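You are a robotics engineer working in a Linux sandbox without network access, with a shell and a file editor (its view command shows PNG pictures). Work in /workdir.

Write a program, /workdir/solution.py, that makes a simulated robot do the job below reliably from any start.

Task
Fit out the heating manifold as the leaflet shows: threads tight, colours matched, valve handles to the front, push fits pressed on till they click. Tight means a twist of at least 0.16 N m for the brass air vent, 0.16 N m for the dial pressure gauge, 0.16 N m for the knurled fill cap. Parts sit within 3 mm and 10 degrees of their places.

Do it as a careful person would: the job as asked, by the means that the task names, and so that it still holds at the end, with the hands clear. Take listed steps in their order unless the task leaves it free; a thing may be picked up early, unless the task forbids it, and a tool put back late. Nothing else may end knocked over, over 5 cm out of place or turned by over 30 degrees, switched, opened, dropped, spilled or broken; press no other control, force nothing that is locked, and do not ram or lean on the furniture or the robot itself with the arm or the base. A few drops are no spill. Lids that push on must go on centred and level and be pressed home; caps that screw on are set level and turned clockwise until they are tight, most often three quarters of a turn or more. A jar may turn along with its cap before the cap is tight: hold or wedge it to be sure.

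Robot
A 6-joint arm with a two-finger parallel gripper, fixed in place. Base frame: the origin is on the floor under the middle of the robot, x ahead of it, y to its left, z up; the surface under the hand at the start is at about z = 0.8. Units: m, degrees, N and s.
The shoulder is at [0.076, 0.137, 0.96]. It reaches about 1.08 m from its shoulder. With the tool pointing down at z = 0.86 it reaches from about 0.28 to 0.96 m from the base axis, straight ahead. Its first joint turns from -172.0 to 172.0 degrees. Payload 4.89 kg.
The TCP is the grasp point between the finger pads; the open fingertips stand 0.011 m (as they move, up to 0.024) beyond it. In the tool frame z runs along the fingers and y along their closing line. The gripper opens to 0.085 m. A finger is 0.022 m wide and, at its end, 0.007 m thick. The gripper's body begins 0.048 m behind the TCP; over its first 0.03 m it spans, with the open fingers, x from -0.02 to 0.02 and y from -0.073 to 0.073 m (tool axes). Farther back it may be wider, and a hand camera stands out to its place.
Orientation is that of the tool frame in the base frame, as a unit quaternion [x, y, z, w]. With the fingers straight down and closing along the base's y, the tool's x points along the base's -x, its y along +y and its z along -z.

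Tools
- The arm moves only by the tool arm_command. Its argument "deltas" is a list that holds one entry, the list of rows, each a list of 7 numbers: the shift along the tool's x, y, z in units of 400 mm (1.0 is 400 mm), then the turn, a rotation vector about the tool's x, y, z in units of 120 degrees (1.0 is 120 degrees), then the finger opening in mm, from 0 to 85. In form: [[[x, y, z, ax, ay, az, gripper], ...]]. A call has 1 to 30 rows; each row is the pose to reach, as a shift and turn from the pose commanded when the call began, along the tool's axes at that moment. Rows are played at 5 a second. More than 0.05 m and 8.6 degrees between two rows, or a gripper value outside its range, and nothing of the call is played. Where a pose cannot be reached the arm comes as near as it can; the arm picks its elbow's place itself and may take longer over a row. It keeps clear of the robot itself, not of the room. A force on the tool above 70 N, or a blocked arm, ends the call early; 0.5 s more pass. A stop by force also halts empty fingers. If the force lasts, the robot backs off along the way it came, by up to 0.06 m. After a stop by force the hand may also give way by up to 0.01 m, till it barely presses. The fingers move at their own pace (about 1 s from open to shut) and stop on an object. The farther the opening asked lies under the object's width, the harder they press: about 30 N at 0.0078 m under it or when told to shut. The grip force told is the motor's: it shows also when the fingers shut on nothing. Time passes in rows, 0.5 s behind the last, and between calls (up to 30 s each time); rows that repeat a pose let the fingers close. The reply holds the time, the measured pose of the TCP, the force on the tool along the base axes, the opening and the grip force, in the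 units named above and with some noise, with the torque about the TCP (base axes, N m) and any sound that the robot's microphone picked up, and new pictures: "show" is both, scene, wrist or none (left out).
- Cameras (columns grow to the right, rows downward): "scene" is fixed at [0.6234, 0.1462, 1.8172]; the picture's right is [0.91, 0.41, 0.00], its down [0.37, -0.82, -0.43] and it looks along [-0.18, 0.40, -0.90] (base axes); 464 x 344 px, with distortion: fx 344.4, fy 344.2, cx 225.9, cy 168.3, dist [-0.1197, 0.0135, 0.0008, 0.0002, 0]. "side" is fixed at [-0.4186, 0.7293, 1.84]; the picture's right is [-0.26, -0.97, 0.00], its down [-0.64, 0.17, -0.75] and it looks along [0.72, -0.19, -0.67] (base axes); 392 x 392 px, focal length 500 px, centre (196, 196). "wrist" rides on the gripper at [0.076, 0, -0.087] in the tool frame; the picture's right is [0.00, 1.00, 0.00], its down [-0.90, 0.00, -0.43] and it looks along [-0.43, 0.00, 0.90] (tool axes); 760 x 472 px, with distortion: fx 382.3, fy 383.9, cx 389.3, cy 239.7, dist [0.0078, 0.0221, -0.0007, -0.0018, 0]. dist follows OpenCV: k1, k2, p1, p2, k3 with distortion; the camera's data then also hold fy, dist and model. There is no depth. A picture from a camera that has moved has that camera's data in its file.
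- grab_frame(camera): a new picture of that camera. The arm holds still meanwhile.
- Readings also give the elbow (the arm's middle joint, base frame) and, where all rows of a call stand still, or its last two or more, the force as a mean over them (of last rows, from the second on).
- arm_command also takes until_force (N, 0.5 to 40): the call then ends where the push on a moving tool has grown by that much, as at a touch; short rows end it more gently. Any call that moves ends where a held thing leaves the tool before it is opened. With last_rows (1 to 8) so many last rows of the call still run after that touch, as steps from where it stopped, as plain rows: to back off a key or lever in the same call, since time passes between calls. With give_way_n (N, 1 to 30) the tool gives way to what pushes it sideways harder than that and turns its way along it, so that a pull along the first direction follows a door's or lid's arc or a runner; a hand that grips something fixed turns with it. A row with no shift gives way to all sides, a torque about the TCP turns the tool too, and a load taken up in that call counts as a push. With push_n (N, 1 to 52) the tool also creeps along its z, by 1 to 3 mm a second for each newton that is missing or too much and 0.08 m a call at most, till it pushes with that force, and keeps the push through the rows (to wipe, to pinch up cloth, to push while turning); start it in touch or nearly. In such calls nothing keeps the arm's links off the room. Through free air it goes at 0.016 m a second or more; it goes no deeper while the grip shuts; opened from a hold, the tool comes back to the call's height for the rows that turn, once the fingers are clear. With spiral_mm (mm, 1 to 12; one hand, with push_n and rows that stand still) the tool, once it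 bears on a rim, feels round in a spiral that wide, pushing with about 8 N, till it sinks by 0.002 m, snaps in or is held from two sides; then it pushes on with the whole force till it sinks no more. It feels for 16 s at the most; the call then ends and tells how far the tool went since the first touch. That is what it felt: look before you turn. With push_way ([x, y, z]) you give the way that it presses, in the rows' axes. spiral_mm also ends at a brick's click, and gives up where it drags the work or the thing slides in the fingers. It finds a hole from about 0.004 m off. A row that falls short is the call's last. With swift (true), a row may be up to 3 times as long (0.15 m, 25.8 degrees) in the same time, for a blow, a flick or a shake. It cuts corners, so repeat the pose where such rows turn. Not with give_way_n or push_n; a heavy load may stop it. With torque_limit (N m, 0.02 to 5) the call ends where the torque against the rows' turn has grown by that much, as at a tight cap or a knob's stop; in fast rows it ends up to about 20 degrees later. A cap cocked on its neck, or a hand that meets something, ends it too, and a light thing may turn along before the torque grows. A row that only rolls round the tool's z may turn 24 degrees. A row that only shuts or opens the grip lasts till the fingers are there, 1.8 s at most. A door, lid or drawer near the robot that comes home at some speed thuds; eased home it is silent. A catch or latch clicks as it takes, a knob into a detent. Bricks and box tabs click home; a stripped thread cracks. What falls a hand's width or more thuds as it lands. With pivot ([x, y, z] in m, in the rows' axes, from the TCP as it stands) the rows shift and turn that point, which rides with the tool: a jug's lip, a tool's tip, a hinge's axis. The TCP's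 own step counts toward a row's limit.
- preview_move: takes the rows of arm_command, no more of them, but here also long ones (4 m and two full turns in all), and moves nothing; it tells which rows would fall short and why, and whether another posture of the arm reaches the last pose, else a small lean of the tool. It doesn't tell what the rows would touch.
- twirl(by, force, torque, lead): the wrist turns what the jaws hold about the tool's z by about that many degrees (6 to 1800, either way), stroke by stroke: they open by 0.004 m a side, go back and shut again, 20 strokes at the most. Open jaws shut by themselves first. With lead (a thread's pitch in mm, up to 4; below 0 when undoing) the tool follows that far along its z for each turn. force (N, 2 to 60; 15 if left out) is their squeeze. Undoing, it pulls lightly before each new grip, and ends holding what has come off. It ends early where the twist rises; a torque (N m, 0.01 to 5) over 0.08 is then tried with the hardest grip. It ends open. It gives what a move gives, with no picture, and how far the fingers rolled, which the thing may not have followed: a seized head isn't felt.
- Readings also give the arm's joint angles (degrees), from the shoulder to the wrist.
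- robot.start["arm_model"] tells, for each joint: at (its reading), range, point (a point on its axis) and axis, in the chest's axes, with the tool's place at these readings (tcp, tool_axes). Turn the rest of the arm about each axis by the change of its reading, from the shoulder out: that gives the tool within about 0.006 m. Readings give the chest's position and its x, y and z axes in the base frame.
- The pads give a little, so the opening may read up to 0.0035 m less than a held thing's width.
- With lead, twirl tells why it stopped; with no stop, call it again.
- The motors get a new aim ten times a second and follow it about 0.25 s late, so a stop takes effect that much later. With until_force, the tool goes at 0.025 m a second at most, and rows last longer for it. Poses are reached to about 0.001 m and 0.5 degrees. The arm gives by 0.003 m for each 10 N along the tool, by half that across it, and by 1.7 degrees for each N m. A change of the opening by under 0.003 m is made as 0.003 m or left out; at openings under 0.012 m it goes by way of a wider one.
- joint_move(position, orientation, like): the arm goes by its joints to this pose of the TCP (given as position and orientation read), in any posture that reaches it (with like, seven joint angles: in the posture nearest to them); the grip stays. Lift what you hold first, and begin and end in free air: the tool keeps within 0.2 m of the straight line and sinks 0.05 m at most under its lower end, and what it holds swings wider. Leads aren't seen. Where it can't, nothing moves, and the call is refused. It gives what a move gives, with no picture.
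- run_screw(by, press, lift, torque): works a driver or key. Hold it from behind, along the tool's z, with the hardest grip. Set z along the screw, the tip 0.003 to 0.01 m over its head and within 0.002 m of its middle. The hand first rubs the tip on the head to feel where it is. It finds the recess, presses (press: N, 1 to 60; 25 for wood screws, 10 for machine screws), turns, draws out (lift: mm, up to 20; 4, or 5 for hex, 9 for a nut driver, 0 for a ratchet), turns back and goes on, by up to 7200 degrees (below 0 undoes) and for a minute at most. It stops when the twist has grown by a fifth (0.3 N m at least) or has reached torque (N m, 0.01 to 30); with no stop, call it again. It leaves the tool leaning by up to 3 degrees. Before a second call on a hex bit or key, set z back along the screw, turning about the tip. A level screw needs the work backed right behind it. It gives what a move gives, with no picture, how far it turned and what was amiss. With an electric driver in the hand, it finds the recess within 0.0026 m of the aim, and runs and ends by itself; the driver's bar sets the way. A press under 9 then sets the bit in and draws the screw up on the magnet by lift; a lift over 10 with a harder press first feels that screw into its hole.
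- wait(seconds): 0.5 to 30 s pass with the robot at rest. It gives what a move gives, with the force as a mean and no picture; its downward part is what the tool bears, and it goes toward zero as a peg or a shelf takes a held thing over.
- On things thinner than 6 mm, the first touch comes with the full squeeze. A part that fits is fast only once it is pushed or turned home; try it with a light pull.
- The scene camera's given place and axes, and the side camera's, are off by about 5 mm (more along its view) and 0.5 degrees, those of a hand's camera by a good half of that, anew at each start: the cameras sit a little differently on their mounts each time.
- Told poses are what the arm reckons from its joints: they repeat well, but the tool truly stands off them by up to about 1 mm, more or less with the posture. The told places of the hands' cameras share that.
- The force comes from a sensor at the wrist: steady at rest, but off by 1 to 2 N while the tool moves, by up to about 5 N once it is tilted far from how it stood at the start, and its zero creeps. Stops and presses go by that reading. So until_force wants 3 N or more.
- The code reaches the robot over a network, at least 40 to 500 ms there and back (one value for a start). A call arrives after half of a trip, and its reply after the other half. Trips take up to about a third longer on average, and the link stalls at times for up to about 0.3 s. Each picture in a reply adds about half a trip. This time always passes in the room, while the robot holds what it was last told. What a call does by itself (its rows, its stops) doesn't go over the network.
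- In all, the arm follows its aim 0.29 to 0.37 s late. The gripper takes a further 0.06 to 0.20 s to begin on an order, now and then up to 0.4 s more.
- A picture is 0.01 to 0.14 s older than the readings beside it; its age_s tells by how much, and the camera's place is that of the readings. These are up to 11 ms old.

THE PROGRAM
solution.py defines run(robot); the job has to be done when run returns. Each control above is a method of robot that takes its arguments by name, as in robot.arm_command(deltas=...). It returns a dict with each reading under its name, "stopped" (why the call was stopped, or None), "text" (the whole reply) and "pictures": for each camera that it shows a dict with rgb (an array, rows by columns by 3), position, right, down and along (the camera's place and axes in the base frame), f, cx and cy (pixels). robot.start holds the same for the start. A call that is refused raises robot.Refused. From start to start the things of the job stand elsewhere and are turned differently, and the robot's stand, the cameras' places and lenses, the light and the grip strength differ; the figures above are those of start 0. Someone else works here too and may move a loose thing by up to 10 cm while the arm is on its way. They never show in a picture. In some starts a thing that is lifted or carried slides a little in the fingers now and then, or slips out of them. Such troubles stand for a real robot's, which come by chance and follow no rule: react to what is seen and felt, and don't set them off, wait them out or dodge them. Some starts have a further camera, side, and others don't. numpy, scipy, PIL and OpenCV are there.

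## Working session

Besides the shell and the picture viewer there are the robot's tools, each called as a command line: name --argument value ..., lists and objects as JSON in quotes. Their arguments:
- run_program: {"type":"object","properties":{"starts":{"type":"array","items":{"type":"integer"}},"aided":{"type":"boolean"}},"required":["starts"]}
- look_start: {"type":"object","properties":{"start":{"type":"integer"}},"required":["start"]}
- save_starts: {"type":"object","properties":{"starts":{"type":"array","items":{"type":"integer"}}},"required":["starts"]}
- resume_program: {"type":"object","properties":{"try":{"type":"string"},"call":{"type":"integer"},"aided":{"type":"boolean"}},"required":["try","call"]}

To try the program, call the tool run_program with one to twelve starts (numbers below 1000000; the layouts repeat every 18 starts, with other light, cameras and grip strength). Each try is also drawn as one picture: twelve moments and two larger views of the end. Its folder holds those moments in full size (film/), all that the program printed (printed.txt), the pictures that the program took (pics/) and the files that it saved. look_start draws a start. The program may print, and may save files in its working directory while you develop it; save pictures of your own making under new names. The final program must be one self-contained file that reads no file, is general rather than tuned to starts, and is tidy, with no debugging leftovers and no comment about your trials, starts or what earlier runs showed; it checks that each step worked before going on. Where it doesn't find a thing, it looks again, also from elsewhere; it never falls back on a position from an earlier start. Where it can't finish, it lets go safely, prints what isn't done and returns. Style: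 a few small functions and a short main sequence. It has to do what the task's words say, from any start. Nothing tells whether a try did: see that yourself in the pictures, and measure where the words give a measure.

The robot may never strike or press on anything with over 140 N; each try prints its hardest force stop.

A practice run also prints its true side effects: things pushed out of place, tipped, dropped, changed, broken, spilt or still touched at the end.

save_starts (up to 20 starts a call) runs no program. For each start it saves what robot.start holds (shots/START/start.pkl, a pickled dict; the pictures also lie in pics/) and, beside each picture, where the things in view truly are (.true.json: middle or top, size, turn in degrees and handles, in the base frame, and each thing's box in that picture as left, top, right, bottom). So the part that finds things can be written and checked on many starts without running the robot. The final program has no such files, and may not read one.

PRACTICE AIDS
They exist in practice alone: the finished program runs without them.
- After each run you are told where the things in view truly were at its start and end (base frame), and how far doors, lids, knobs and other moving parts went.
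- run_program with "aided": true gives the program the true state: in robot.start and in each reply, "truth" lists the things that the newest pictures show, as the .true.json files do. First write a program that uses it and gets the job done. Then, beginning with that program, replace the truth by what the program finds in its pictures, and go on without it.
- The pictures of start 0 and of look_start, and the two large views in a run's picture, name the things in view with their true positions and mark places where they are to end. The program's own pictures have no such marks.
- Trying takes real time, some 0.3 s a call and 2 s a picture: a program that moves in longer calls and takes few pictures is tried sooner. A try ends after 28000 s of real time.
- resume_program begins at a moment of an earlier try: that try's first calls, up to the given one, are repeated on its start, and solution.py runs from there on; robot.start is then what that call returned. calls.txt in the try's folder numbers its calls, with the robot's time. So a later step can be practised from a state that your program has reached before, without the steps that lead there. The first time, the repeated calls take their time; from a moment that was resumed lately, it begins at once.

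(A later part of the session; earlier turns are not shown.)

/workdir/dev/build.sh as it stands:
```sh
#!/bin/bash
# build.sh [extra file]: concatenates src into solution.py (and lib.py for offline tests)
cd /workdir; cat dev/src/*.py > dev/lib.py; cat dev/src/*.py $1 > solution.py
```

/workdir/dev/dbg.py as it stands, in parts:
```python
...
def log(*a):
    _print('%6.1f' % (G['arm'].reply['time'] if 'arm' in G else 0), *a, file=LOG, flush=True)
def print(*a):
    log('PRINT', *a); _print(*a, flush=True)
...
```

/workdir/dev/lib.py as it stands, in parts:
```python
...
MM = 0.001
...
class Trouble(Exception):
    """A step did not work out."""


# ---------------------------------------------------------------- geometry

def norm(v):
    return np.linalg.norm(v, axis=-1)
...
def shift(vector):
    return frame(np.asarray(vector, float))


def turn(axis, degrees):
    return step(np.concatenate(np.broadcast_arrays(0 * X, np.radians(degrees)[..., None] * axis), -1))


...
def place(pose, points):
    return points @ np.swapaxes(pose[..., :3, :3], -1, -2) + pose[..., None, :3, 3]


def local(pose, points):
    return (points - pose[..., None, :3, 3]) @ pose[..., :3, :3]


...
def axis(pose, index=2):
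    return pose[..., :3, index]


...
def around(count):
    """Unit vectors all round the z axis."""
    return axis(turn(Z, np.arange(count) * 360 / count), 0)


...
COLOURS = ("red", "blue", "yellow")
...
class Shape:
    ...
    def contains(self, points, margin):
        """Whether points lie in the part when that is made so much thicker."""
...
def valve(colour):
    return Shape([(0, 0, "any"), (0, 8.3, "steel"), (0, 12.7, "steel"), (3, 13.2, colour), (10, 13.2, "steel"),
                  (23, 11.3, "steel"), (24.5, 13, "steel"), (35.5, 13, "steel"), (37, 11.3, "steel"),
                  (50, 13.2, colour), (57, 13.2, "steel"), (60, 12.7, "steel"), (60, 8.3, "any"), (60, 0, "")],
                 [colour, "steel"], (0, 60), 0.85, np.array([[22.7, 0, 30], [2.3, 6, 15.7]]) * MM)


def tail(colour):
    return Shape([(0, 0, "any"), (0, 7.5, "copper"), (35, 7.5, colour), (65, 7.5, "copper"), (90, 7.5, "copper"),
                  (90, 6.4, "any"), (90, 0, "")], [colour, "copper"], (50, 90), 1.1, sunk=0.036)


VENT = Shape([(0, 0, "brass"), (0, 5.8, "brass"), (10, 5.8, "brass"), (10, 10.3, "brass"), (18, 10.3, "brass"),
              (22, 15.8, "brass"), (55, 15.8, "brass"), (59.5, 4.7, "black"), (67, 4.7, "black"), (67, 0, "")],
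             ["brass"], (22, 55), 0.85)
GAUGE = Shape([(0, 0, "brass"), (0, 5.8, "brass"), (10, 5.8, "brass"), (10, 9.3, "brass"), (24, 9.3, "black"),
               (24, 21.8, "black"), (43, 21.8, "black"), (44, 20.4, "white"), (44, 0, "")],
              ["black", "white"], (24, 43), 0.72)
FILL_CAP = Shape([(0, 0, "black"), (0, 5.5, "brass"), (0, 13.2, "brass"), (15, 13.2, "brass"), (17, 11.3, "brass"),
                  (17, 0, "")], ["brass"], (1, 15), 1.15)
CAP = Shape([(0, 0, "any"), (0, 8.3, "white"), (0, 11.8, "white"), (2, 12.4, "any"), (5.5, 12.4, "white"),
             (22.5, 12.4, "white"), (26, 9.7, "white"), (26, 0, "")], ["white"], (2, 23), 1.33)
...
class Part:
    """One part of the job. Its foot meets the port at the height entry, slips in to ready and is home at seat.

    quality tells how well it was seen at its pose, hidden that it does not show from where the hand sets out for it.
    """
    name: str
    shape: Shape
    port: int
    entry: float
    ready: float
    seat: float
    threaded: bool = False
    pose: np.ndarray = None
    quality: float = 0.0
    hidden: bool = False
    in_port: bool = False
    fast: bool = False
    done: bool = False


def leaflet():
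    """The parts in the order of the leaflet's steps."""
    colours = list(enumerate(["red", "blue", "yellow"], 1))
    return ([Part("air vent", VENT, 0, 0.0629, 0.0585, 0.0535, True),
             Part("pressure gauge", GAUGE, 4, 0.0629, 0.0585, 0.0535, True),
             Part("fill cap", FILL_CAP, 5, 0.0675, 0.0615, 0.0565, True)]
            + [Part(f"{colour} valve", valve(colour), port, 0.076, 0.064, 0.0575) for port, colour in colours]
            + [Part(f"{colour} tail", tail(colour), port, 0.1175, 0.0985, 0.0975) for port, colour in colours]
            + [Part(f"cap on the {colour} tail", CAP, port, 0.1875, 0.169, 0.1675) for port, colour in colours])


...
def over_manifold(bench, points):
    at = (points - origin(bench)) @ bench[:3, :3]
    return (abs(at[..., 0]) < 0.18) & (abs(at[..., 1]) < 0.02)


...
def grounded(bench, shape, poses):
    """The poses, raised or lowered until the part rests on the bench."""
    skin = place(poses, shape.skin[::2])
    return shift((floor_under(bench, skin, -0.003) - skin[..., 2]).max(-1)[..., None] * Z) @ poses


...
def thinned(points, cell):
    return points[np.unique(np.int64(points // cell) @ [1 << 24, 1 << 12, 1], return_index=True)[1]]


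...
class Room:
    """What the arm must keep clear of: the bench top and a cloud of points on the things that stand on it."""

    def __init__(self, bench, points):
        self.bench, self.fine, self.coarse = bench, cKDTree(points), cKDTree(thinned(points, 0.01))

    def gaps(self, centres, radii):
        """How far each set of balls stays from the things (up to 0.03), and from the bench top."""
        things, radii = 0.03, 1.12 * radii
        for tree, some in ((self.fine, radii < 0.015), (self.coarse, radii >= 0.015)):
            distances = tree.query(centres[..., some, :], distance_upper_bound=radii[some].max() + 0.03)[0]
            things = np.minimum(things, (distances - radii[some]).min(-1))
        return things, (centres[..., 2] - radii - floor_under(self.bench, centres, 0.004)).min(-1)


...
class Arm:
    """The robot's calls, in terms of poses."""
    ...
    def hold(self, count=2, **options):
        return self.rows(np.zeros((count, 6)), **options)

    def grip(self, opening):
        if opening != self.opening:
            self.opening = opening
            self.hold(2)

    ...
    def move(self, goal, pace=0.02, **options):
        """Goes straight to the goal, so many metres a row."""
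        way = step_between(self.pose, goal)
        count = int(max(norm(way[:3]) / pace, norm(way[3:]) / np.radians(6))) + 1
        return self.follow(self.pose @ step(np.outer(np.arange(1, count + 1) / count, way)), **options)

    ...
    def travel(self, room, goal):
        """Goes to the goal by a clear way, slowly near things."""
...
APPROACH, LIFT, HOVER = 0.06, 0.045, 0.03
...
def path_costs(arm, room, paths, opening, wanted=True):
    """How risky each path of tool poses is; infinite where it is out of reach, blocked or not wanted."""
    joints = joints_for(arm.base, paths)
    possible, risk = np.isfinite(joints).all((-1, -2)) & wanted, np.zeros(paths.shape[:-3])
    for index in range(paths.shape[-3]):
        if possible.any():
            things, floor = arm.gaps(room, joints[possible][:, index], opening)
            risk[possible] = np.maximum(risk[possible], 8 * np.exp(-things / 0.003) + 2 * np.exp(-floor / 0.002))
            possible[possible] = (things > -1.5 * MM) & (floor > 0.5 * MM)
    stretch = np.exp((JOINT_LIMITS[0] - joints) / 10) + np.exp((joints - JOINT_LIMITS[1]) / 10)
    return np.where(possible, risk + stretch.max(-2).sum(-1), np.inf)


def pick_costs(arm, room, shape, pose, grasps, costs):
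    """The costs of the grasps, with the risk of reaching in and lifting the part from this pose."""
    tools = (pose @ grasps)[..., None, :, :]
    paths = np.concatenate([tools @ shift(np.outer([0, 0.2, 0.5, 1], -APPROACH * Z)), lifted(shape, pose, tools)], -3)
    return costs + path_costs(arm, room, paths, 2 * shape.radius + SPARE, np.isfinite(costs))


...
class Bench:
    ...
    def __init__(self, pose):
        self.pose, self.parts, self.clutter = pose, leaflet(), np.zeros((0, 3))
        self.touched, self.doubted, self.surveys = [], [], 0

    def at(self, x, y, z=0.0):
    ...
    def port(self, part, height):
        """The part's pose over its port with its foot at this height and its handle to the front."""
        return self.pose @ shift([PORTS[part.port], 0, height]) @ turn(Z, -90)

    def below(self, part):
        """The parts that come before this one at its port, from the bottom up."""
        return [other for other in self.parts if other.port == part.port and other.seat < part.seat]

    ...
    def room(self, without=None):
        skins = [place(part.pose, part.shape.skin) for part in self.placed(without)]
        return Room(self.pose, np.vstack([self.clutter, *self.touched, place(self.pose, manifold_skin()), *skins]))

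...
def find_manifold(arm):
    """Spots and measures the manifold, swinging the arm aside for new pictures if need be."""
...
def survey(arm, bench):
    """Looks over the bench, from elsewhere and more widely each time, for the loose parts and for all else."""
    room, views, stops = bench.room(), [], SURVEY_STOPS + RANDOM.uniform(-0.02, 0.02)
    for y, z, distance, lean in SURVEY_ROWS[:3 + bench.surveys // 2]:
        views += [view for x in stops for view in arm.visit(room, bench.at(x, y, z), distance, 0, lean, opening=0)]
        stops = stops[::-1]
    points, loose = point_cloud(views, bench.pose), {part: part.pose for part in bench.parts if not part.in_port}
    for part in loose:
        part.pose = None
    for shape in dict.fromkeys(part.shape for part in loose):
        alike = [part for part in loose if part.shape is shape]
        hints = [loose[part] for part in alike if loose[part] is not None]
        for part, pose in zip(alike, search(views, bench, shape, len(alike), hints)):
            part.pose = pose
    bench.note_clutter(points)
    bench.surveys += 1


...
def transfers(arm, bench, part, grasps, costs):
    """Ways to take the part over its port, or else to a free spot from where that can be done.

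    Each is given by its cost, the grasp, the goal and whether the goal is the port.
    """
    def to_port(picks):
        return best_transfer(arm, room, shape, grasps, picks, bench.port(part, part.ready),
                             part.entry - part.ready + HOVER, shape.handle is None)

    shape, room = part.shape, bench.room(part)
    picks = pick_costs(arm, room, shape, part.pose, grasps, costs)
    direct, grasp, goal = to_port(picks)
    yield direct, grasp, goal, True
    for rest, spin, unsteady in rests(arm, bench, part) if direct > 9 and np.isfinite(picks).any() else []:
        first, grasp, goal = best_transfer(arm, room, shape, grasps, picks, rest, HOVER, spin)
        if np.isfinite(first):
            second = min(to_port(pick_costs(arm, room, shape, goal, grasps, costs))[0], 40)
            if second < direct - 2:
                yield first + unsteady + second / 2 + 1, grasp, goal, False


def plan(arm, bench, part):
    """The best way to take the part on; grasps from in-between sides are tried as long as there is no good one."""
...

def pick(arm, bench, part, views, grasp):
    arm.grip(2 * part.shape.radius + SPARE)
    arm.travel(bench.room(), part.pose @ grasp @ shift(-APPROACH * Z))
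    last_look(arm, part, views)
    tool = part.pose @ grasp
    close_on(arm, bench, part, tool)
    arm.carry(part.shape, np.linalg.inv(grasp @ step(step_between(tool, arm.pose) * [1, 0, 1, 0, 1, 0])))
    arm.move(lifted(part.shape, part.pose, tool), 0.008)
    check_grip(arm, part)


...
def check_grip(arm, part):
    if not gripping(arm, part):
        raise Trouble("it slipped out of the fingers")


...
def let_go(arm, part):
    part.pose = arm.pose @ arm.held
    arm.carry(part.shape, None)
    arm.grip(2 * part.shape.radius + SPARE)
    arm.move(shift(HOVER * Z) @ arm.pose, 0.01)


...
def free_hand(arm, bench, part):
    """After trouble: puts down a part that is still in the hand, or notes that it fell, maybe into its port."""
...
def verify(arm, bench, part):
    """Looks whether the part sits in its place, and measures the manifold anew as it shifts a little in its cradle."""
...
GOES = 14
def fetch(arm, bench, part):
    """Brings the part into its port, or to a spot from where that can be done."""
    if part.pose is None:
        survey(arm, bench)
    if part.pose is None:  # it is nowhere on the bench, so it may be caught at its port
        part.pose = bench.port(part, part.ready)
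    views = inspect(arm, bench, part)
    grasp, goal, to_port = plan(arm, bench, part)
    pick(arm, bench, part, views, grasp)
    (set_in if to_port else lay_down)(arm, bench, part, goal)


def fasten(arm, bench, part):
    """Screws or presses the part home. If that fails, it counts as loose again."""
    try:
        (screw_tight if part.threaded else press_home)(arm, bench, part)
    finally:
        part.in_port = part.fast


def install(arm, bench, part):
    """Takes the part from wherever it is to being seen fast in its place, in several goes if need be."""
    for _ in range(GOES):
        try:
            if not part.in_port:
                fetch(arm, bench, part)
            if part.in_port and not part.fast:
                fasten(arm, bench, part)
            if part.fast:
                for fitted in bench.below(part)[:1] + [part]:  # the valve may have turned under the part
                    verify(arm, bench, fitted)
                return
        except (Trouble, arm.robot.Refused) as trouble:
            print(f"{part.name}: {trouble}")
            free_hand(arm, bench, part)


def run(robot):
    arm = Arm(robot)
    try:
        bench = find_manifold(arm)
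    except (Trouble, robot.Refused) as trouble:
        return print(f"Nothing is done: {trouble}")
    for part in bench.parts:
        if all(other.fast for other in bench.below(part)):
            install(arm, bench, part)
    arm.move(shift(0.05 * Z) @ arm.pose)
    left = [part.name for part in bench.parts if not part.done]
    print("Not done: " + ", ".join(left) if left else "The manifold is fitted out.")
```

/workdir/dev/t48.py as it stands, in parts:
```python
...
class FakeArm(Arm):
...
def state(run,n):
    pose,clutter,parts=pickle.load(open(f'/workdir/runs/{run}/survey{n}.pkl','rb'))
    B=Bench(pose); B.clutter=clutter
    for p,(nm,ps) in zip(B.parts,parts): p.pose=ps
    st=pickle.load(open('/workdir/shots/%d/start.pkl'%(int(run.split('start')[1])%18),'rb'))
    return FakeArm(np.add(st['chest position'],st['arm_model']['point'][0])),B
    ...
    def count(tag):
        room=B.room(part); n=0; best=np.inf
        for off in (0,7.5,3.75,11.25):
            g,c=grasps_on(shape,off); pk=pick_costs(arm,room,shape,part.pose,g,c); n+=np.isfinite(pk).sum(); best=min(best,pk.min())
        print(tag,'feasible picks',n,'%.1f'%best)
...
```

View /workdir/v/a.png

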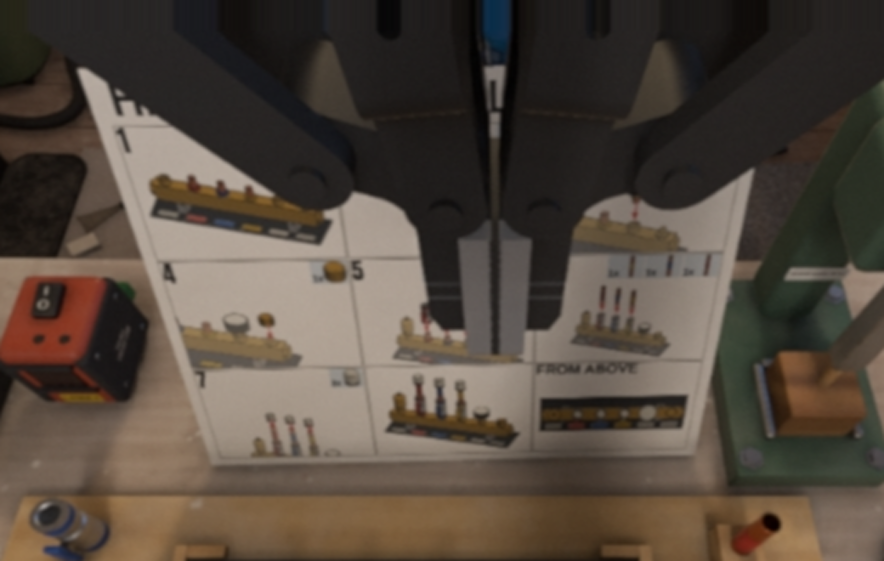

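```bash
cd /workdir/dev; python3 - <<'E'
import glob
def sub(a,b):
    hits=[f for f in glob.glob('src/*.py') if a in open(f).read()]; assert len(hits)==1,(a,hits)
    s=open(hits[0]).read(); assert s.count(a)==1,a; open(hits[0],'w').write(s.replace(a,b))
sub('''    """A step did not work out."""
''','''    """A step did not work out."""


class HemmedIn(Trouble):
    """The fingers cannot get at a part."""
''')
sub('''    quality tells how well it was seen at its pose, hidden that it does not show from where the hand sets out for it.
''','''    quality tells how well it was seen at its pose, hidden that it does not show from where the hand sets out for it,
    hemmed_in how often in a row the fingers could not get at it.
''')
sub('''    hidden: bool = False
''','''    hidden: bool = False
    hemmed_in: int = 0
    goes: int = 0
''')
sub('''    """The parts in the order of the leaflet's steps."""
    colours = list(enumerate(["red", "blue", "yellow"], 1))
    return ([Part("air vent", VENT, 0, 0.0629, 0.0585, 0.0535, True),
             Part("pressure gauge", GAUGE, 4, 0.0629, 0.0585, 0.0535, True),
             Part("fill cap", FILL_CAP, 5, 0.0675, 0.0615, 0.0565, True)]
            + [Part(f"{colour} valve", valve(colour), port, 0.076, 0.064, 0.0575) for port, colour in colours]
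            + [Part(f"{colour} tail", tail(colour), port, 0.1175, 0.0985, 0.0975) for port, colour in colours]
            + [Part(f"cap on the {colour} tail", CAP, port, 0.1875, 0.169, 0.1675) for port, colour in colours])
''','''    """The leaflet's steps in their order, each with its parts."""
    colours = list(enumerate(COLOURS, 1))
    return [[Part("air vent", VENT, 0, 0.0629, 0.0585, 0.0535, True)],
            [Part("pressure gauge", GAUGE, 4, 0.0629, 0.0585, 0.0535, True)],
            [Part("fill cap", FILL_CAP, 5, 0.0675, 0.0615, 0.0565, True)],
            [Part(f"{colour} valve", valve(colour), port, 0.076, 0.064, 0.0575) for port, colour in colours],
            [Part(f"{colour} tail", tail(colour), port, 0.1175, 0.0985, 0.0975) for port, colour in colours],
            [Part(f"cap on the {colour} tail", CAP, port, 0.1875, 0.169, 0.1675) for port, colour in colours]]
''')
sub('''        self.pose, self.parts, self.clutter = pose, leaflet(), np.zeros((0, 3))
        self.touched, self.doubted, self.surveys = [], [], 0
''','''        self.pose, self.steps, self.clutter = pose, leaflet(), np.zeros((0, 3))
        self.parts, self.touched, self.doubted, self.surveys = sum(self.steps, []), [], [], 0
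''')
sub('''    """What the arm must keep clear of: the bench top and a cloud of points on the things that stand on it."""

    def __init__(self, bench, points):
        self.bench, self.fine, self.coarse = bench, cKDTree(points), cKDTree(thinned(points, 0.01))
''','''    """What the arm must keep clear of: the bench top and a cloud of points on the things that stand on it.

    The points are not exact, so the hand may seem to reach into them by the slack.
    """

    def __init__(self, bench, points):
        self.bench, self.fine, self.coarse = bench, cKDTree(points), cKDTree(thinned(points, 0.01))
        self.slack = 1.5 * MM
''')
sub("(things > -1.5 * MM) & (floor > 0.5 * MM)","(things > -room.slack) & (floor > 0.5 * MM)")
sub('''    shape, room = part.shape, bench.room(part)
    picks = pick_costs(''','''    shape, room = part.shape, bench.room(part)
    room.slack *= min(1 + part.hemmed_in, 4)
    picks = pick_costs(''')
sub('''    part.pose = None
    raise Trouble("there is no way to take it")''','''    part.hemmed_in += 1
    raise HemmedIn("there is no way to take it")''')
sub('''    if part.pose is None:
        survey(arm, bench)
''','''    if part.pose is None or part.hemmed_in:
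        survey(arm, bench)
''')
sub('''    pick(arm, bench, part, views, grasp)
    (set_in''','''    pick(arm, bench, part, views, grasp)
    part.hemmed_in = 0
    (set_in''')
s=open('src/80_job.py').read(); a=s.index('def install(')
open('src/80_job.py','w').write(s[:a]+'''def install(arm, bench, part):
    """Takes the part from wherever it is to being seen fast in its place, in several goes if need be."""
    while not part.done and part.goes < GOES:
        part.goes += 1
        try:
            if not part.in_port:
                fetch(arm, bench, part)
            if part.in_port and not part.fast:
                fasten(arm, bench, part)
            if part.fast:
                for fitted in bench.below(part)[:1] + [part]:  # the valve may have turned under the part
                    verify(arm, bench, fitted)
        except HemmedIn as trouble:  # the other parts of its step go first, which may make room
            return print(f"{part.name}: {trouble}")
        except (Trouble, arm.robot.Refused) as trouble:
            print(f"{part.name}: {trouble}")
            free_hand(arm, bench, part)


def run(robot):
    arm = Arm(robot)
    try:
        bench = find_manifold(arm)
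    except (Trouble, robot.Refused) as trouble:
        return print(f"Nothing is done: {trouble}")
    for parts in bench.steps:
        for part in parts * GOES:
            if all(other.fast for other in bench.below(part)):
                install(arm, bench, part)
    arm.move(shift(0.05 * Z) @ arm.pose)
    left = [part.name for part in bench.parts if not part.done]
    print("Not done: " + ", ".join(left) if left else "The manifold is fitted out.")
''')
E
cat src/*.py > lib.py; cat > t50.py <<'E'
from t48 import *
from multiprocessing import Pool
def one(a):
    run,n,k,centre,sib,seed=a; rng=np.random.default_rng(seed); arm,B=state(run,n); part=B.parts[k]; shape=part.shape.whole
    for p in B.parts[:k]:
        if p.name not in [B.parts[i].name for i in sib]: p.pose=B.port(p,p.seat)
    pts=B.room(part).fine.data
    for _ in range(5000):
        xy=np.array(centre)+rng.normal(0,.04,2); roll=rng.choice([-1,1])*78
        pose=B.pose@shift([*xy,0])@turn(Z,np.array(rng.uniform(0,360)))@turn(Y,np.array(90.))@turn(Z,np.array(float(roll)))@shift(-shape.middle)
        pose=grounded(B.pose,shape,pose)
        if shape.contains(local(pose,pts),0).sum()<3 and not over_manifold(B.pose,place(pose,shape.skin)).any(): break
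    part.pose=pose; out=[]
    for hem,gone in ((0,0),(1,1),(2,1),(3,1)):
        part.hemmed_in=hem
        if gone:
            for i in sib: B.parts[i].pose=B.port(B.parts[i],B.parts[i].seat)
        try: plan(arm,B,part); return hem,np.int32(xy*1e3).tolist()
        except HemmedIn: pass
    return 9,np.int32(xy*1e3).tolist()
if __name__=='__main__':
    import collections
    for name,args in (('valve',('023_start144',538,3,(-.262,0),(4,5))),('tail',('023_start144',538,6,(.255,0),(7,8)))):
        t=time.time()
        with Pool(2) as p: R=p.map(one,[(*args,s) for s in range(50)],1)
        print(name,sorted(collections.Counter(r[0] for r in R).items()),[r[1] for r in R if r[0]==9],'%.0f s'%(time.time()-t))
E
OMP_NUM_THREADS=1 timeout 570 python3 -u t50.py
```

```text
valve [(0, 48), (1, 1), (9, 1)] [[-341, 38]] 57 s
tail [(0, 34), (1, 12), (2, 4)] [] 148 s
```

```bash
cd /workdir/dev; grep -c HemmedIn src/*.py | grep -v ':0'; cat > fault.py <<'E'

# ======== practice only: drops by the pegs and the rack, and a valve let go on its rim, to try the recovery
_rng = np.random.default_rng()
FAULTS = {'red valve': 'drop', str(_rng.choice(['blue valve', 'yellow valve'])): 'perch', str(_rng.choice(['red tail', 'blue tail'])): 'drop'}
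GOES = 8
_pick, _set_in, _install, _survey = pick, set_in, install, survey
def pick(arm, bench, part, views, grasp):
    _pick(arm, bench, part, views, grasp)
    if FAULTS.get(part.name) == 'drop':
        del FAULTS[part.name]; log('FAULT', part.name, 'drop'); was = arm.opening
        arm.move(shift(around(12)[_rng.integers(12)] * 0.014) @ arm.pose @ turn(Y, 6)); arm.grip(was + 0.022); arm.hold(4); arm.grip(was)
        check_grip(arm, part)
def set_in(arm, bench, part, goal):
    if FAULTS.get(part.name) != 'perch': return _set_in(arm, bench, part, goal)
    del FAULTS[part.name]; log('FAULT', part.name, 'perch'); arm.heard = ''
    at = lambda h: shift((h - part.ready) * Z - axis(bench.pose, 0) * 0.0045) @ goal @ np.linalg.inv(arm.held)
    arm.travel(bench.room(part), at(part.entry + HOVER))
    arm.move(at(part.entry - 0.002), 0.002, until_force=4); part.in_port = True
    let_go(arm, part)
def survey(arm, bench):
    if arm.reply['time'] > 2100: raise RuntimeError('practice time is up')
    _survey(arm, bench)
def install(arm, bench, part):
    if not part.threaded and part.shape is not CAP: _install(arm, bench, part)
E
./build.sh 'dev/dbg.py dev/fault.py'; python3 -c "import ast;ast.parse(open('/workdir/solution.py').read())"; awk 'length>120' src/*.py; python3 -m pyflakes lib.py 2>&1 | head -5
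```

```text
src/00_head.py:1
src/80_job.py:2
python3.13: No module named pyflakes
```

run_program --starts '[148,149,150,152,153]' --aided true

```text
start 148: the program ran to its end; ended at 2230 s after 958 calls; force stops 0; side effects: none; picture: runs/024_start148/film.png
truly, at the start (base frame, m): brass air vent middle [0.427, 0.735, 0.825], turned 173.0 degrees; dial pressure gauge middle [0.405, 0.419, 0.831], turned 104.0 degrees; knurled fill cap middle [0.56, 0.301, 0.817], turned 171.0 degrees; red push fit valve middle [0.408, 0.637, 0.839], turned -45.0 degrees; blue push fit valve middle [0.457, 0.687, 0.839], turned -45.0 degrees; yellow push fit valve middle [0.358, 0.588, 0.839], turned -45.0 degrees; red banded pipe tail middle [0.817, 0.315, 0.854], turned -45.0 degrees; blue banded pipe tail middle [0.739, 0.237, 0.854], turned -45.0 degrees; yellow banded pipe tail middle [0.778, 0.276, 0.854], turned -45.0 degrees; white push fit cap middle [0.49, 0.268, 0.813], turned 168.0 degrees; white push fit cap middle [0.684, 0.241, 0.822], turned 150.0 degrees; white push fit cap middle [0.717, 0.075, 0.812], turned -164.0 degrees; oak moulding middle [0.82, 0.057, 0.84], turned -45.0 degrees; green block battery middle [0.827, 0.149, 0.808], turned -45.0 degrees
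truly, at the end (base frame, m): brass air vent middle [0.427, 0.733, 0.825], turned -104.0 degrees; dial pressure gauge middle [0.405, 0.42, 0.831], turned 104.0 degrees; knurled fill cap middle [0.56, 0.302, 0.817], turned 171.0 degrees; red push fit valve middle [0.531, 0.515, 0.903], turned -52.0 degrees; blue push fit valve middle [0.573, 0.473, 0.903], turned -45.0 degrees; yellow push fit valve middle [0.614, 0.432, 0.903], turned -45.0 degrees; red banded pipe tail middle [0.697, 0.523, 0.808], turned 47.0 degrees; blue banded pipe tail middle [0.577, 0.478, 0.958], turned -55.0 degrees; yellow banded pipe tail middle [0.618, 0.437, 0.958], turned -48.0 degrees; white push fit cap middle [0.49, 0.268, 0.813], turned 168.0 degrees; white push fit cap middle [0.684, 0.241, 0.822], turned 150.0 degrees; white push fit cap middle [0.717, 0.075, 0.812], turned -164.0 degrees; heating manifold middle [0.598, 0.457, 0.851], turned -45.0 degrees; manifold kit board middle [0.573, 0.432, 0.819], turned -45.0 degrees; manifold leaflet middle [0.747, 0.622, 0.933], turned -45.0 degrees; drill driver chuck middle [0.337, 0.776, 1.007], turned to -0.0 degrees (shut 0.0, open 360.0)
truly, parts that move: drill driver chuck turns from 0 (shut) to 360 (open) degrees: -0 at the start, -0 to -0 on the way, -0 at the end; arbor press ram slides from 0 (shut) to 40 (open) mm: -0 at the start, -0 to -0 on the way, -0 at the end; drill driver battery release button slides from 0 (shut) to 4 (open) mm: -0 at the start, -0 to -0 on the way, -0 at the end; arbor press lever turns from 0 (shut) to 100 (open) degrees: -0 at the start, -0 to -0 on the way, -0 at the end; glue gun switch turns from -8 (shut) to 8 (open) degrees: -8 at the start, -8 to -8 on the way, -8 at the end; smoke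 detector test button slides from 0 (shut) to 4 (open) mm: -0 at the start, -0 to -0 on the way, -0 at the end; glue gun trigger slides from 0 (shut) to 12 (open) mm: -0 at the start, -0 to -0 on the way, -0 at the end; drill driver trigger slides from 0 (shut) to 8 (open) mm: -0 at the start, -0 to -0 on the way, -0 at the end
red valve: it slipped out of the fingers
red valve: it did not click
red valve: it sat askew
blue valve: it did not click
blue valve: it is not where it was looked for
blue valve: it did not click
red tail: it slipped out of the fingers
red tail: the fingers met something on their way in
red tail: there is no way to take it
red tail: it does not go into its port
red tail: it does not go into its port
red tail: it does not go into its port
red tail: it slipped out of the fingers
Not done: air vent, pressure gauge, fill cap, red tail, cap on the red tail, cap on the blue tail, cap on the yellow tail

start 149: the program ran to its end; ended at 1351 s after 526 calls; force stops 0; side effects: none; picture: runs/024_start149/film.png
truly, at the start (base frame, m): brass air vent middle [0.509, 0.578, 0.844], turned -145.0 degrees; dial pressure gauge middle [0.358, 0.746, 0.831], turned 168.0 degrees; knurled fill cap middle [0.572, 0.476, 0.817], turned -157.0 degrees; red push fit valve middle [0.479, 0.779, 0.839], turned -45.0 degrees; blue push fit valve middle [0.528, 0.828, 0.839], turned -45.0 degrees; yellow push fit valve middle [0.429, 0.729, 0.839], turned -45.0 degrees; red banded pipe tail middle [0.887, 0.456, 0.854], turned -45.0 degrees; blue banded pipe tail middle [0.81, 0.378, 0.854], turned -45.0 degrees; yellow banded pipe tail middle [0.849, 0.417, 0.854], turned -45.0 degrees; white push fit cap middle [0.569, 0.404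, 0.812], turned 135.0 degrees; white push fit cap middle [0.759, 0.39, 0.822], turned 0.0 degrees; white push fit cap middle [0.688, 0.293, 0.812], turned -48.0 degrees
truly, at the end (base frame, m): brass air vent middle [0.509, 0.578, 0.844], turned -145.0 degrees; dial pressure gauge middle [0.359, 0.746, 0.831], turned 168.0 degrees; knurled fill cap middle [0.572, 0.476, 0.817], turned -157.0 degrees; red push fit valve middle [0.602, 0.655, 0.903], turned -48.0 degrees; blue push fit valve middle [0.643, 0.614, 0.903], turned -45.0 degrees; yellow push fit valve middle [0.684, 0.573, 0.903], turned -47.0 degrees; red banded pipe tail middle [0.606, 0.658, 0.958], turned -30.0 degrees; blue banded pipe tail middle [0.648, 0.618, 0.958], turned 123.0 degrees; yellow banded pipe tail middle [0.688, 0.577, 0.958], turned -17.0 degrees; white push fit cap middle [0.569, 0.404, 0.812], turned 135.0 degrees; white push fit cap middle [0.801, 0.305, 0.822], turned 17.0 degrees; white push fit cap middle [0.688, 0.293, 0.812], turned -48.0 degrees; heating manifold middle [0.668, 0.597, 0.851], turned -45.0 degrees; manifold kit board middle [0.643, 0.573, 0.819], turned -45.0 degrees; manifold leaflet middle [0.821, 0.761, 0.933], turned -45.0 degrees; arbor press ram middle [1.029, 0.491, 0.99], slid to -0.0 (shut 0.0, open 0.04)
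truly, parts that move: arbor press ram slides from 0 (shut) to 40 (open) mm: -0 at the start, -0 to -0 on the way, -0 at the end; drill driver chuck turns from 0 (shut) to 360 (open) degrees: -0 at the start, -0 to -0 on the way, -0 at the end; drill driver trigger slides from 0 (shut) to 8 (open) mm: -0 at the start, -0 to -0 on the way, -0 at the end; smoke detector test button slides from 0 (shut) to 4 (open) mm: -0 at the start, -0 to -0 on the way, -0 at the end; glue gun switch turns from -8 (shut) to 8 (open) degrees: -8 at the start, -8 to -8 on the way, -8 at the end; glue gun trigger slides from 0 (shut) to 12 (open) mm: -0 at the start, -0 to -0 on the way, -0 at the end; drill driver direction switch slides from 0 (shut) to 8 (open) mm: 0 at the start, 0 to 0 on the way, 0 at the end; drill driver battery release button slides from 0 (shut) to 4 (open) mm: -0 at the start, -0 to -0 on the way, -0 at the end
red valve: it slipped out of the fingers
blue valve: it did not click
blue tail: it slipped out of the fingers
Not done: air vent, pressure gauge, fill cap, cap on the red tail, cap on the blue tail, cap on the yellow tail

start 150: the program ran to its end; ended at 2675 s after 1222 calls; force stops 0; side effects: none; picture: runs/024_start150/film.png
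truly, at the start (base frame, m): brass air vent middle [0.283, 0.68, 0.825], turned -106.0 degrees; dial pressure gauge middle [0.334, 0.602, 0.822], turned -69.0 degrees; knurled fill cap middle [0.539, 0.47, 0.817], turned 77.0 degrees; red push fit valve middle [0.373, 0.814, 0.839], turned -45.0 degrees; blue push fit valve middle [0.422, 0.863, 0.839], turned -45.0 degrees; yellow push fit valve middle [0.323, 0.764, 0.839], turned -45.0 degrees; red banded pipe tail middle [0.781, 0.491, 0.854], turned -45.0 degrees; blue banded pipe tail middle [0.704, 0.414, 0.854], turned -45.0 degrees; yellow banded pipe tail middle [0.742, 0.453, 0.854], turned -45.0 degrees; white push fit cap middle [0.454, 0.43, 0.813], turned 43.0 degrees; white push fit cap middle [0.545, 0.323, 0.813], turned -93.0 degrees; white push fit cap middle [0.648, 0.228, 0.813], turned 18.0 degrees; heating manifold middle [0.562, 0.633, 0.851], turned -45.0 degrees; manifold kit board middle [0.537, 0.608, 0.819], turned -45.0 degrees
truly, at the end (base frame, m): brass air vent middle [0.285, 0.678, 0.825], turned -42.0 degrees; dial pressure gauge middle [0.334, 0.602, 0.822], turned -69.0 degrees; knurled fill cap middle [0.539, 0.469, 0.817], turned 77.0 degrees; red push fit valve middle [0.497, 0.689, 0.903], turned -45.0 degrees; blue push fit valve middle [0.538, 0.648, 0.903], turned -47.0 degrees; yellow push fit valve middle [0.579, 0.607, 0.903], turned -45.0 degrees; red banded pipe tail middle [0.767, 0.485, 0.884], turned -17.0 degrees; blue banded pipe tail middle [0.438, 0.586, 0.817], turned -173.0 degrees; yellow banded pipe tail middle [0.542, 0.653, 0.958], turned 120.0 degrees; white push fit cap middle [0.454, 0.43, 0.813], turned 43.0 degrees; white push fit cap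 middle [0.545, 0.323, 0.813], turned -93.0 degrees; white push fit cap middle [0.648, 0.228, 0.813], turned 18.0 degrees; heating manifold middle [0.563, 0.632, 0.851], turned -45.0 degrees; manifold kit board middle [0.538, 0.608, 0.819], turned -45.0 degrees; manifold leaflet middle [0.752, 0.777, 0.933], turned -43.0 degrees; drill driver chuck middle [0.302, 0.953, 1.007], turned to -0.0 degrees (shut 0.0, open 360.0)
truly, parts that move: arbor press ram slides from 0 (shut) to 40 (open) mm: -0 at the start, -0 to -0 on the way, -0 at the end; drill driver chuck turns from 0 (shut) to 360 (open) degrees: -0 at the start, -0 to -0 on the way, -0 at the end; drill driver trigger slides from 0 (shut) to 8 (open) mm: -0 at the start, -0 to -0 on the way, -0 at the end; arbor press lever turns from 0 (shut) to 100 (open) degrees: -0 at the start, -0 to -0 on the way, -0 at the end; glue gun switch turns from -8 (shut) to 8 (open) degrees: -8 at the start, -8 to -8 on the way, -8 at the end; smoke detector test button slides from 0 (shut) to 4 (open) mm: -0 at the start, -0 to -0 on the way, -0 at the end; glue gun trigger slides from 0 (shut) to 12 (open) mm: -0 at the start, -0 to -0 on the way, -0 at the end; drill driver direction switch slides from 0 (shut) to 8 (open) mm: 0 at the start, 0 to 0 on the way, 0 at the end
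red valve: it slipped out of the fingers
blue valve: it did not click
blue valve: it did not click
red tail: it slipped out of the fingers
red tail: it is not where it was looked for
red tail: it is not where it was looked for
red tail: it did not click
red tail: it did not click
red tail: it did not click
red tail: it did not click
red tail: it did not click
blue tail: it did not click
blue tail: it is not where it was looked for
blue tail: it does not go into its port
blue tail: it did not click
blue tail: it did not click
blue tail: it did not click
blue tail: it did not click
blue tail: it did not click
Traceback (most recent call last):
  File "solution.py", line 1595, in run
    try: _run(robot)
         ~~~~^^^^^^^
  File "solution.py", line 1502, in run
    install(arm, bench, part)
    ~~~~~~~^^^^^^^^^^^^^^^^^^
  File "solution.py", line 1620, in install
    if not part.threaded and part.shape is not CAP: _install(arm, bench, part)
                                                    ~~~~~~~~^^^^^^^^^^^^^^^^^^
  File "solution.py", line 1480, in install
    fetch(arm, bench, part)
    ~~~~~^^^^^^^^^^^^^^^^^^
  File "solution.py", line 1456, in fetch
    survey(arm, bench)
    ~~~~~~^^^^^^^^^^^^
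  File "solution.py", line 1617, in survey
    if arm.reply['time'] > 2100: raise RuntimeError('practice time is up')
                                 ^^^^^^^^^^^^^^^^^^^^^^^^^^^^^^^^^^^^^^^^^
RuntimeError: practice time is up

start 152: the program ran to its end; ended at 2257 s after 1125 calls; force stops 0; side effects: none; picture: runs/024_start152/film.png
truly, at the start (base frame, m): brass air vent middle [0.204, 0.647, 0.825], turned -1.0 degrees; dial pressure gauge middle [0.147, 0.744, 0.831], turned -149.0 degrees; knurled fill cap middle [0.444, 0.368, 0.817], turned 53.0 degrees; red push fit valve middle [0.231, 0.743, 0.839], turned -45.0 degrees; blue push fit valve middle [0.281, 0.793, 0.839], turned -45.0 degrees; yellow push fit valve middle [0.182, 0.694, 0.839], turned -45.0 degrees; red banded pipe tail middle [0.64, 0.421, 0.854], turned -45.0 degrees; blue banded pipe tail middle [0.562, 0.343, 0.854], turned -45.0 degrees; yellow banded pipe tail middle [0.601, 0.382, 0.854], turned -45.0 degrees; white push fit cap middle [0.419, 0.325, 0.822], turned 31.0 degrees; white push fit cap middle [0.503, 0.353, 0.822], turned 116.0 degrees; white push fit cap middle [0.551, 0.282, 0.822], turned -102.0 degrees; arbor press ram middle [0.781, 0.456, 0.99], slid to -0.0 (shut 0.0, open 0.04); heating manifold middle [0.421, 0.562, 0.851], turned -45.0 degrees; manifold kit board middle [0.396, 0.537, 0.819], turned -45.0 degrees; green block battery middle [0.651, 0.255, 0.808], turned -45.0 degrees
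truly, at the end (base frame, m): brass air vent middle [0.204, 0.64, 0.825], turned -89.0 degrees; dial pressure gauge middle [0.147, 0.744, 0.831], turned -149.0 degrees; knurled fill cap middle [0.444, 0.368, 0.817], turned 52.0 degrees; red push fit valve middle [0.356, 0.62, 0.903], turned -42.0 degrees; blue push fit valve middle [0.397, 0.579, 0.903], turned -46.0 degrees; yellow push fit valve middle [0.438, 0.538, 0.903], turned -45.0 degrees; red banded pipe tail middle [0.361, 0.624, 0.958], turned -15.0 degrees; blue banded pipe tail middle [0.401, 0.583, 0.958], turned -26.0 degrees; yellow banded pipe tail middle [0.442, 0.542, 0.958], turned -41.0 degrees; white push fit cap middle [0.42, 0.325, 0.822], turned 31.0 degrees; white push fit cap middle [0.503, 0.353, 0.822], turned 116.0 degrees; white push fit cap middle [0.551, 0.282, 0.822], turned -102.0 degrees; heating manifold middle [0.421, 0.562, 0.851], turned -45.0 degrees; drill driver chuck middle [0.161, 0.882, 1.007], turned to -0.0 degrees (shut 0.0, open 360.0); manifold kit board middle [0.396, 0.538, 0.819], turned -45.0 degrees; manifold leaflet middle [0.574, 0.736, 0.933], turned -48.0 degrees
truly, parts that move: arbor press ram slides from 0 (shut) to 40 (open) mm: -0 at the start, -0 to -0 on the way, -0 at the end; drill driver chuck turns from 0 (shut) to 360 (open) degrees: -0 at the start, -0 to -0 on the way, -0 at the end; drill driver trigger slides from 0 (shut) to 8 (open) mm: -0 at the start, -0 to -0 on the way, -0 at the end; drill driver battery release button slides from 0 (shut) to 4 (open) mm: -0 at the start, -0 to -0 on the way, -0 at the end; arbor press lever turns from 0 (shut) to 100 (open) degrees: -0 at the start, -0 to -0 on the way, -0 at the end; glue gun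 switch turns from -8 (shut) to 8 (open) degrees: -8 at the start, -8 to -8 on the way, -8 at the end; smoke detector test button slides from 0 (shut) to 4 (open) mm: -0 at the start, -0 to -0 on the way, -0 at the end; glue gun trigger slides from 0 (shut) to 12 (open) mm: -0 at the start, -0 to -0 on the way, -0 at the end
red valve: it slipped out of the fingers
red valve: it did not click
yellow valve: it did not click
yellow valve: it did not click
red tail: it slipped out of the fingers
red tail: there is no way to take it
red tail: the fingers met something on their way in
red tail: there is no way to take it
red tail: the fingers met something on their way in
red tail: it does not go into its port
Not done: air vent, pressure gauge, fill cap, cap on the red tail, cap on the blue tail, cap on the yellow tail

start 153: the program ran to its end; ended at 2380 s after 1075 calls; force stops 0; side effects: none; picture: runs/024_start153/film.png
truly, at the start (base frame, m): brass air vent middle [0.09, 0.85, 0.816], turned 98.0 degrees; dial pressure gauge middle [0.276, 0.514, 0.831], turned -86.0 degrees; knurled fill cap middle [0.376, 0.448, 0.817], turned -40.0 degrees; red push fit valve middle [0.231, 0.743, 0.839], turned -45.0 degrees; blue push fit valve middle [0.281, 0.793, 0.839], turned -45.0 degrees; yellow push fit valve middle [0.182, 0.694, 0.839], turned -45.0 degrees; red banded pipe tail middle [0.64, 0.421, 0.854], turned -45.0 degrees; blue banded pipe tail middle [0.562, 0.343, 0.854], turned -45.0 degrees; yellow banded pipe tail middle [0.601, 0.382, 0.854], turned -45.0 degrees; white push fit cap middle [0.366, 0.313, 0.813], turned -171.0 degrees; white push fit cap middle [0.435, 0.274, 0.812], turned 137.0 degrees; white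 push fit cap middle [0.456, 0.194, 0.813], turned -161.0 degrees; heating manifold middle [0.421, 0.562, 0.851], turned -45.0 degrees; manifold kit board middle [0.396, 0.537, 0.819], turned -45.0 degrees
truly, at the end (base frame, m): brass air vent middle [0.09, 0.85, 0.816], turned 98.0 degrees; dial pressure gauge middle [0.276, 0.514, 0.831], turned -86.0 degrees; knurled fill cap middle [0.376, 0.448, 0.817], turned -40.0 degrees; red push fit valve middle [0.355, 0.62, 0.903], turned -44.0 degrees; blue push fit valve middle [0.395, 0.579, 0.903], turned -46.0 degrees; yellow push fit valve middle [0.437, 0.538, 0.903], turned -45.0 degrees; red banded pipe tail middle [0.625, 0.424, 0.884], turned -28.0 degrees; blue banded pipe tail middle [0.399, 0.584, 0.958], turned -32.0 degrees; yellow banded pipe tail middle [0.65, 0.52, 0.808], turned 45.0 degrees; white push fit cap middle [0.366, 0.313, 0.813], turned -171.0 degrees; white push fit cap middle [0.435, 0.274, 0.812], turned 137.0 degrees; white push fit cap middle [0.456, 0.194, 0.813], turned -161.0 degrees; heating manifold middle [0.42, 0.562, 0.851], turned -45.0 degrees; manifold kit board middle [0.396, 0.538, 0.819], turned -45.0 degrees; manifold leaflet middle [0.588, 0.731, 0.933], turned -45.0 degrees; arbor press ram middle [0.781, 0.456, 0.99], slid to -0.0 (shut 0.0, open 0.04)
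truly, parts that move: drill driver chuck turns from 0 (shut) to 360 (open) degrees: -0 at the start, -0 to -0 on the way, -0 at the end; arbor press ram slides from 0 (shut) to 40 (open) mm: -0 at the start, -0 to -0 on the way, -0 at the end; drill driver trigger slides from 0 (shut) to 8 (open) mm: -0 at the start, -0 to -0 on the way, -0 at the end; drill driver battery release button slides from 0 (shut) to 4 (open) mm: -0 at the start, -0 to -0 on the way, -0 at the end; arbor press lever turns from 0 (shut) to 100 (open) degrees: -0 at the start, -0 to -0 on the way, -0 at the end; glue gun switch turns from -8 (shut) to 8 (open) degrees: -8 at the start, -8 to -8 on the way, -8 at the end; smoke detector test button slides from 0 (shut) to 4 (open) mm: -0 at the start, -0 to -0 on the way, -0 at the end; glue gun trigger slides from 0 (shut) to 12 (open) mm: -0 at the start, -0 to -0 on the way, -0 at the end
red valve: it slipped out of the fingers
red valve: it did not click
blue valve: it sat askew
red tail: it slipped out of the fingers
red tail: it is not where it was looked for
red tail: it is not where it was looked for
red tail: it is not where it was looked for
red tail: it is not where it was looked for
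red tail: it is not where it was looked for
red tail: it is not where it was looked for
red tail: it is not where it was looked for
yellow tail: the arm was stopped on its way
Traceback (most recent call last):
  File "solution.py", line 1595, in run
    try: _run(robot)
         ~~~~^^^^^^^
  File "solution.py", line 1502, in run
    install(arm, bench, part)
    ~~~~~~~^^^^^^^^^^^^^^^^^^
  File "solution.py", line 1620, in install
    if not part.threaded and part.shape is not CAP: _install(arm, bench, part)
                                                    ~~~~~~~~^^^^^^^^^^^^^^^^^^
  File "solution.py", line 1480, in install
    fetch(arm, bench, part)
    ~~~~~^^^^^^^^^^^^^^^^^^
  File "solution.py", line 1456, in fetch
    survey(arm, bench)
    ~~~~~~^^^^^^^^^^^^
  File "solution.py", line 1617, in survey
    if arm.reply['time'] > 2100: raise RuntimeError('practice time is up')
                                 ^^^^^^^^^^^^^^^^^^^^^^^^^^^^^^^^^^^^^^^^^
RuntimeError: practice time is up
```

```bash
cd /workdir && cp dev/final_v1.py solution.py && md5sum solution.py && ls dev dev/src && wc -l dev/src/* && cat dev/build.sh
```

```text
51cda3b9103ec71e17bac98671e6a664  solution.py
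dev:
b1.log
ba.py
ba8.npy
base.py
base2.py
bench1.py
bench2.py
bench3.py
build.sh
cands.pkl
clean.py
close.pkl
collect.py
collect2.py
crop.py
data.py
dbg.py
drop.py
dv.py
f1.txt
f2.txt
fault.py
final_v1.py
hold.pkl
holdfits.pkl
insp.py
inst.pkl
inst.py
inst.txt
lib.py
lib_snapshot.py
mat.pkl
mos.py
o1.txt
o2.txt
prof.py
prof2.py
prof3.py
rec.py
src
src_v1
src_v2
src_v3
src_v4
stat.py
t1.py
t10.py
t11.py
t12.py
t13.py
t14.py
t15.py
t16.py
t17.py
t18.py
t19.py
t2.py
t20.py
t21.py
t22.py
t23.py
t24.py
t25.py
t26.py
t27.py
t28.py
t29.py
t3.py
t30.py
t31.py
t32.py
t33.py
t34.py
t35.py
t36.pkl
t36.py
t37.py
t38.py
t39.py
t4.py
t40.py
t41.py
t42.py
t43.py
t44.py
t45.py
t46.py
t47.py
t48.py
t49.py
t5.py
t50.py
t6.py
t7.py
t8.py
t9.py
t_cal.py
t_cloud.py
t_dbg.py
t_find.py
t_fix.py
t_kin.py
t_mat.py
t_plan.py
t_show.py
t_spot.py
t_tone.py
tones.pkl
valves.pkl
valves.py
x.py

dev/src:
00_head.py
10_arm.py
20_view.py
30_manifold.py
40_parts.py
45_find.py
50_cloud.py
60_motion.py
70_plan.py
80_job.py
  105 dev/src/00_head.py
   60 dev/src/10_arm.py
  139 dev/src/20_view.py
   89 dev/src/30_manifold.py
  132 dev/src/40_parts.py
  167 dev/src/45_find.py
   67 dev/src/50_cloud.py
  173 dev/src/60_motion.py
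   70 dev/src/70_plan.py
  503 dev/src/80_job.py
 1505 total
#!/bin/bash
# build.sh [extra file]: concatenates src into solution.py (and lib.py for offline tests)
cd /workdir; cat dev/src/*.py > dev/lib.py; cat dev/src/*.py $1 > solution.py
```

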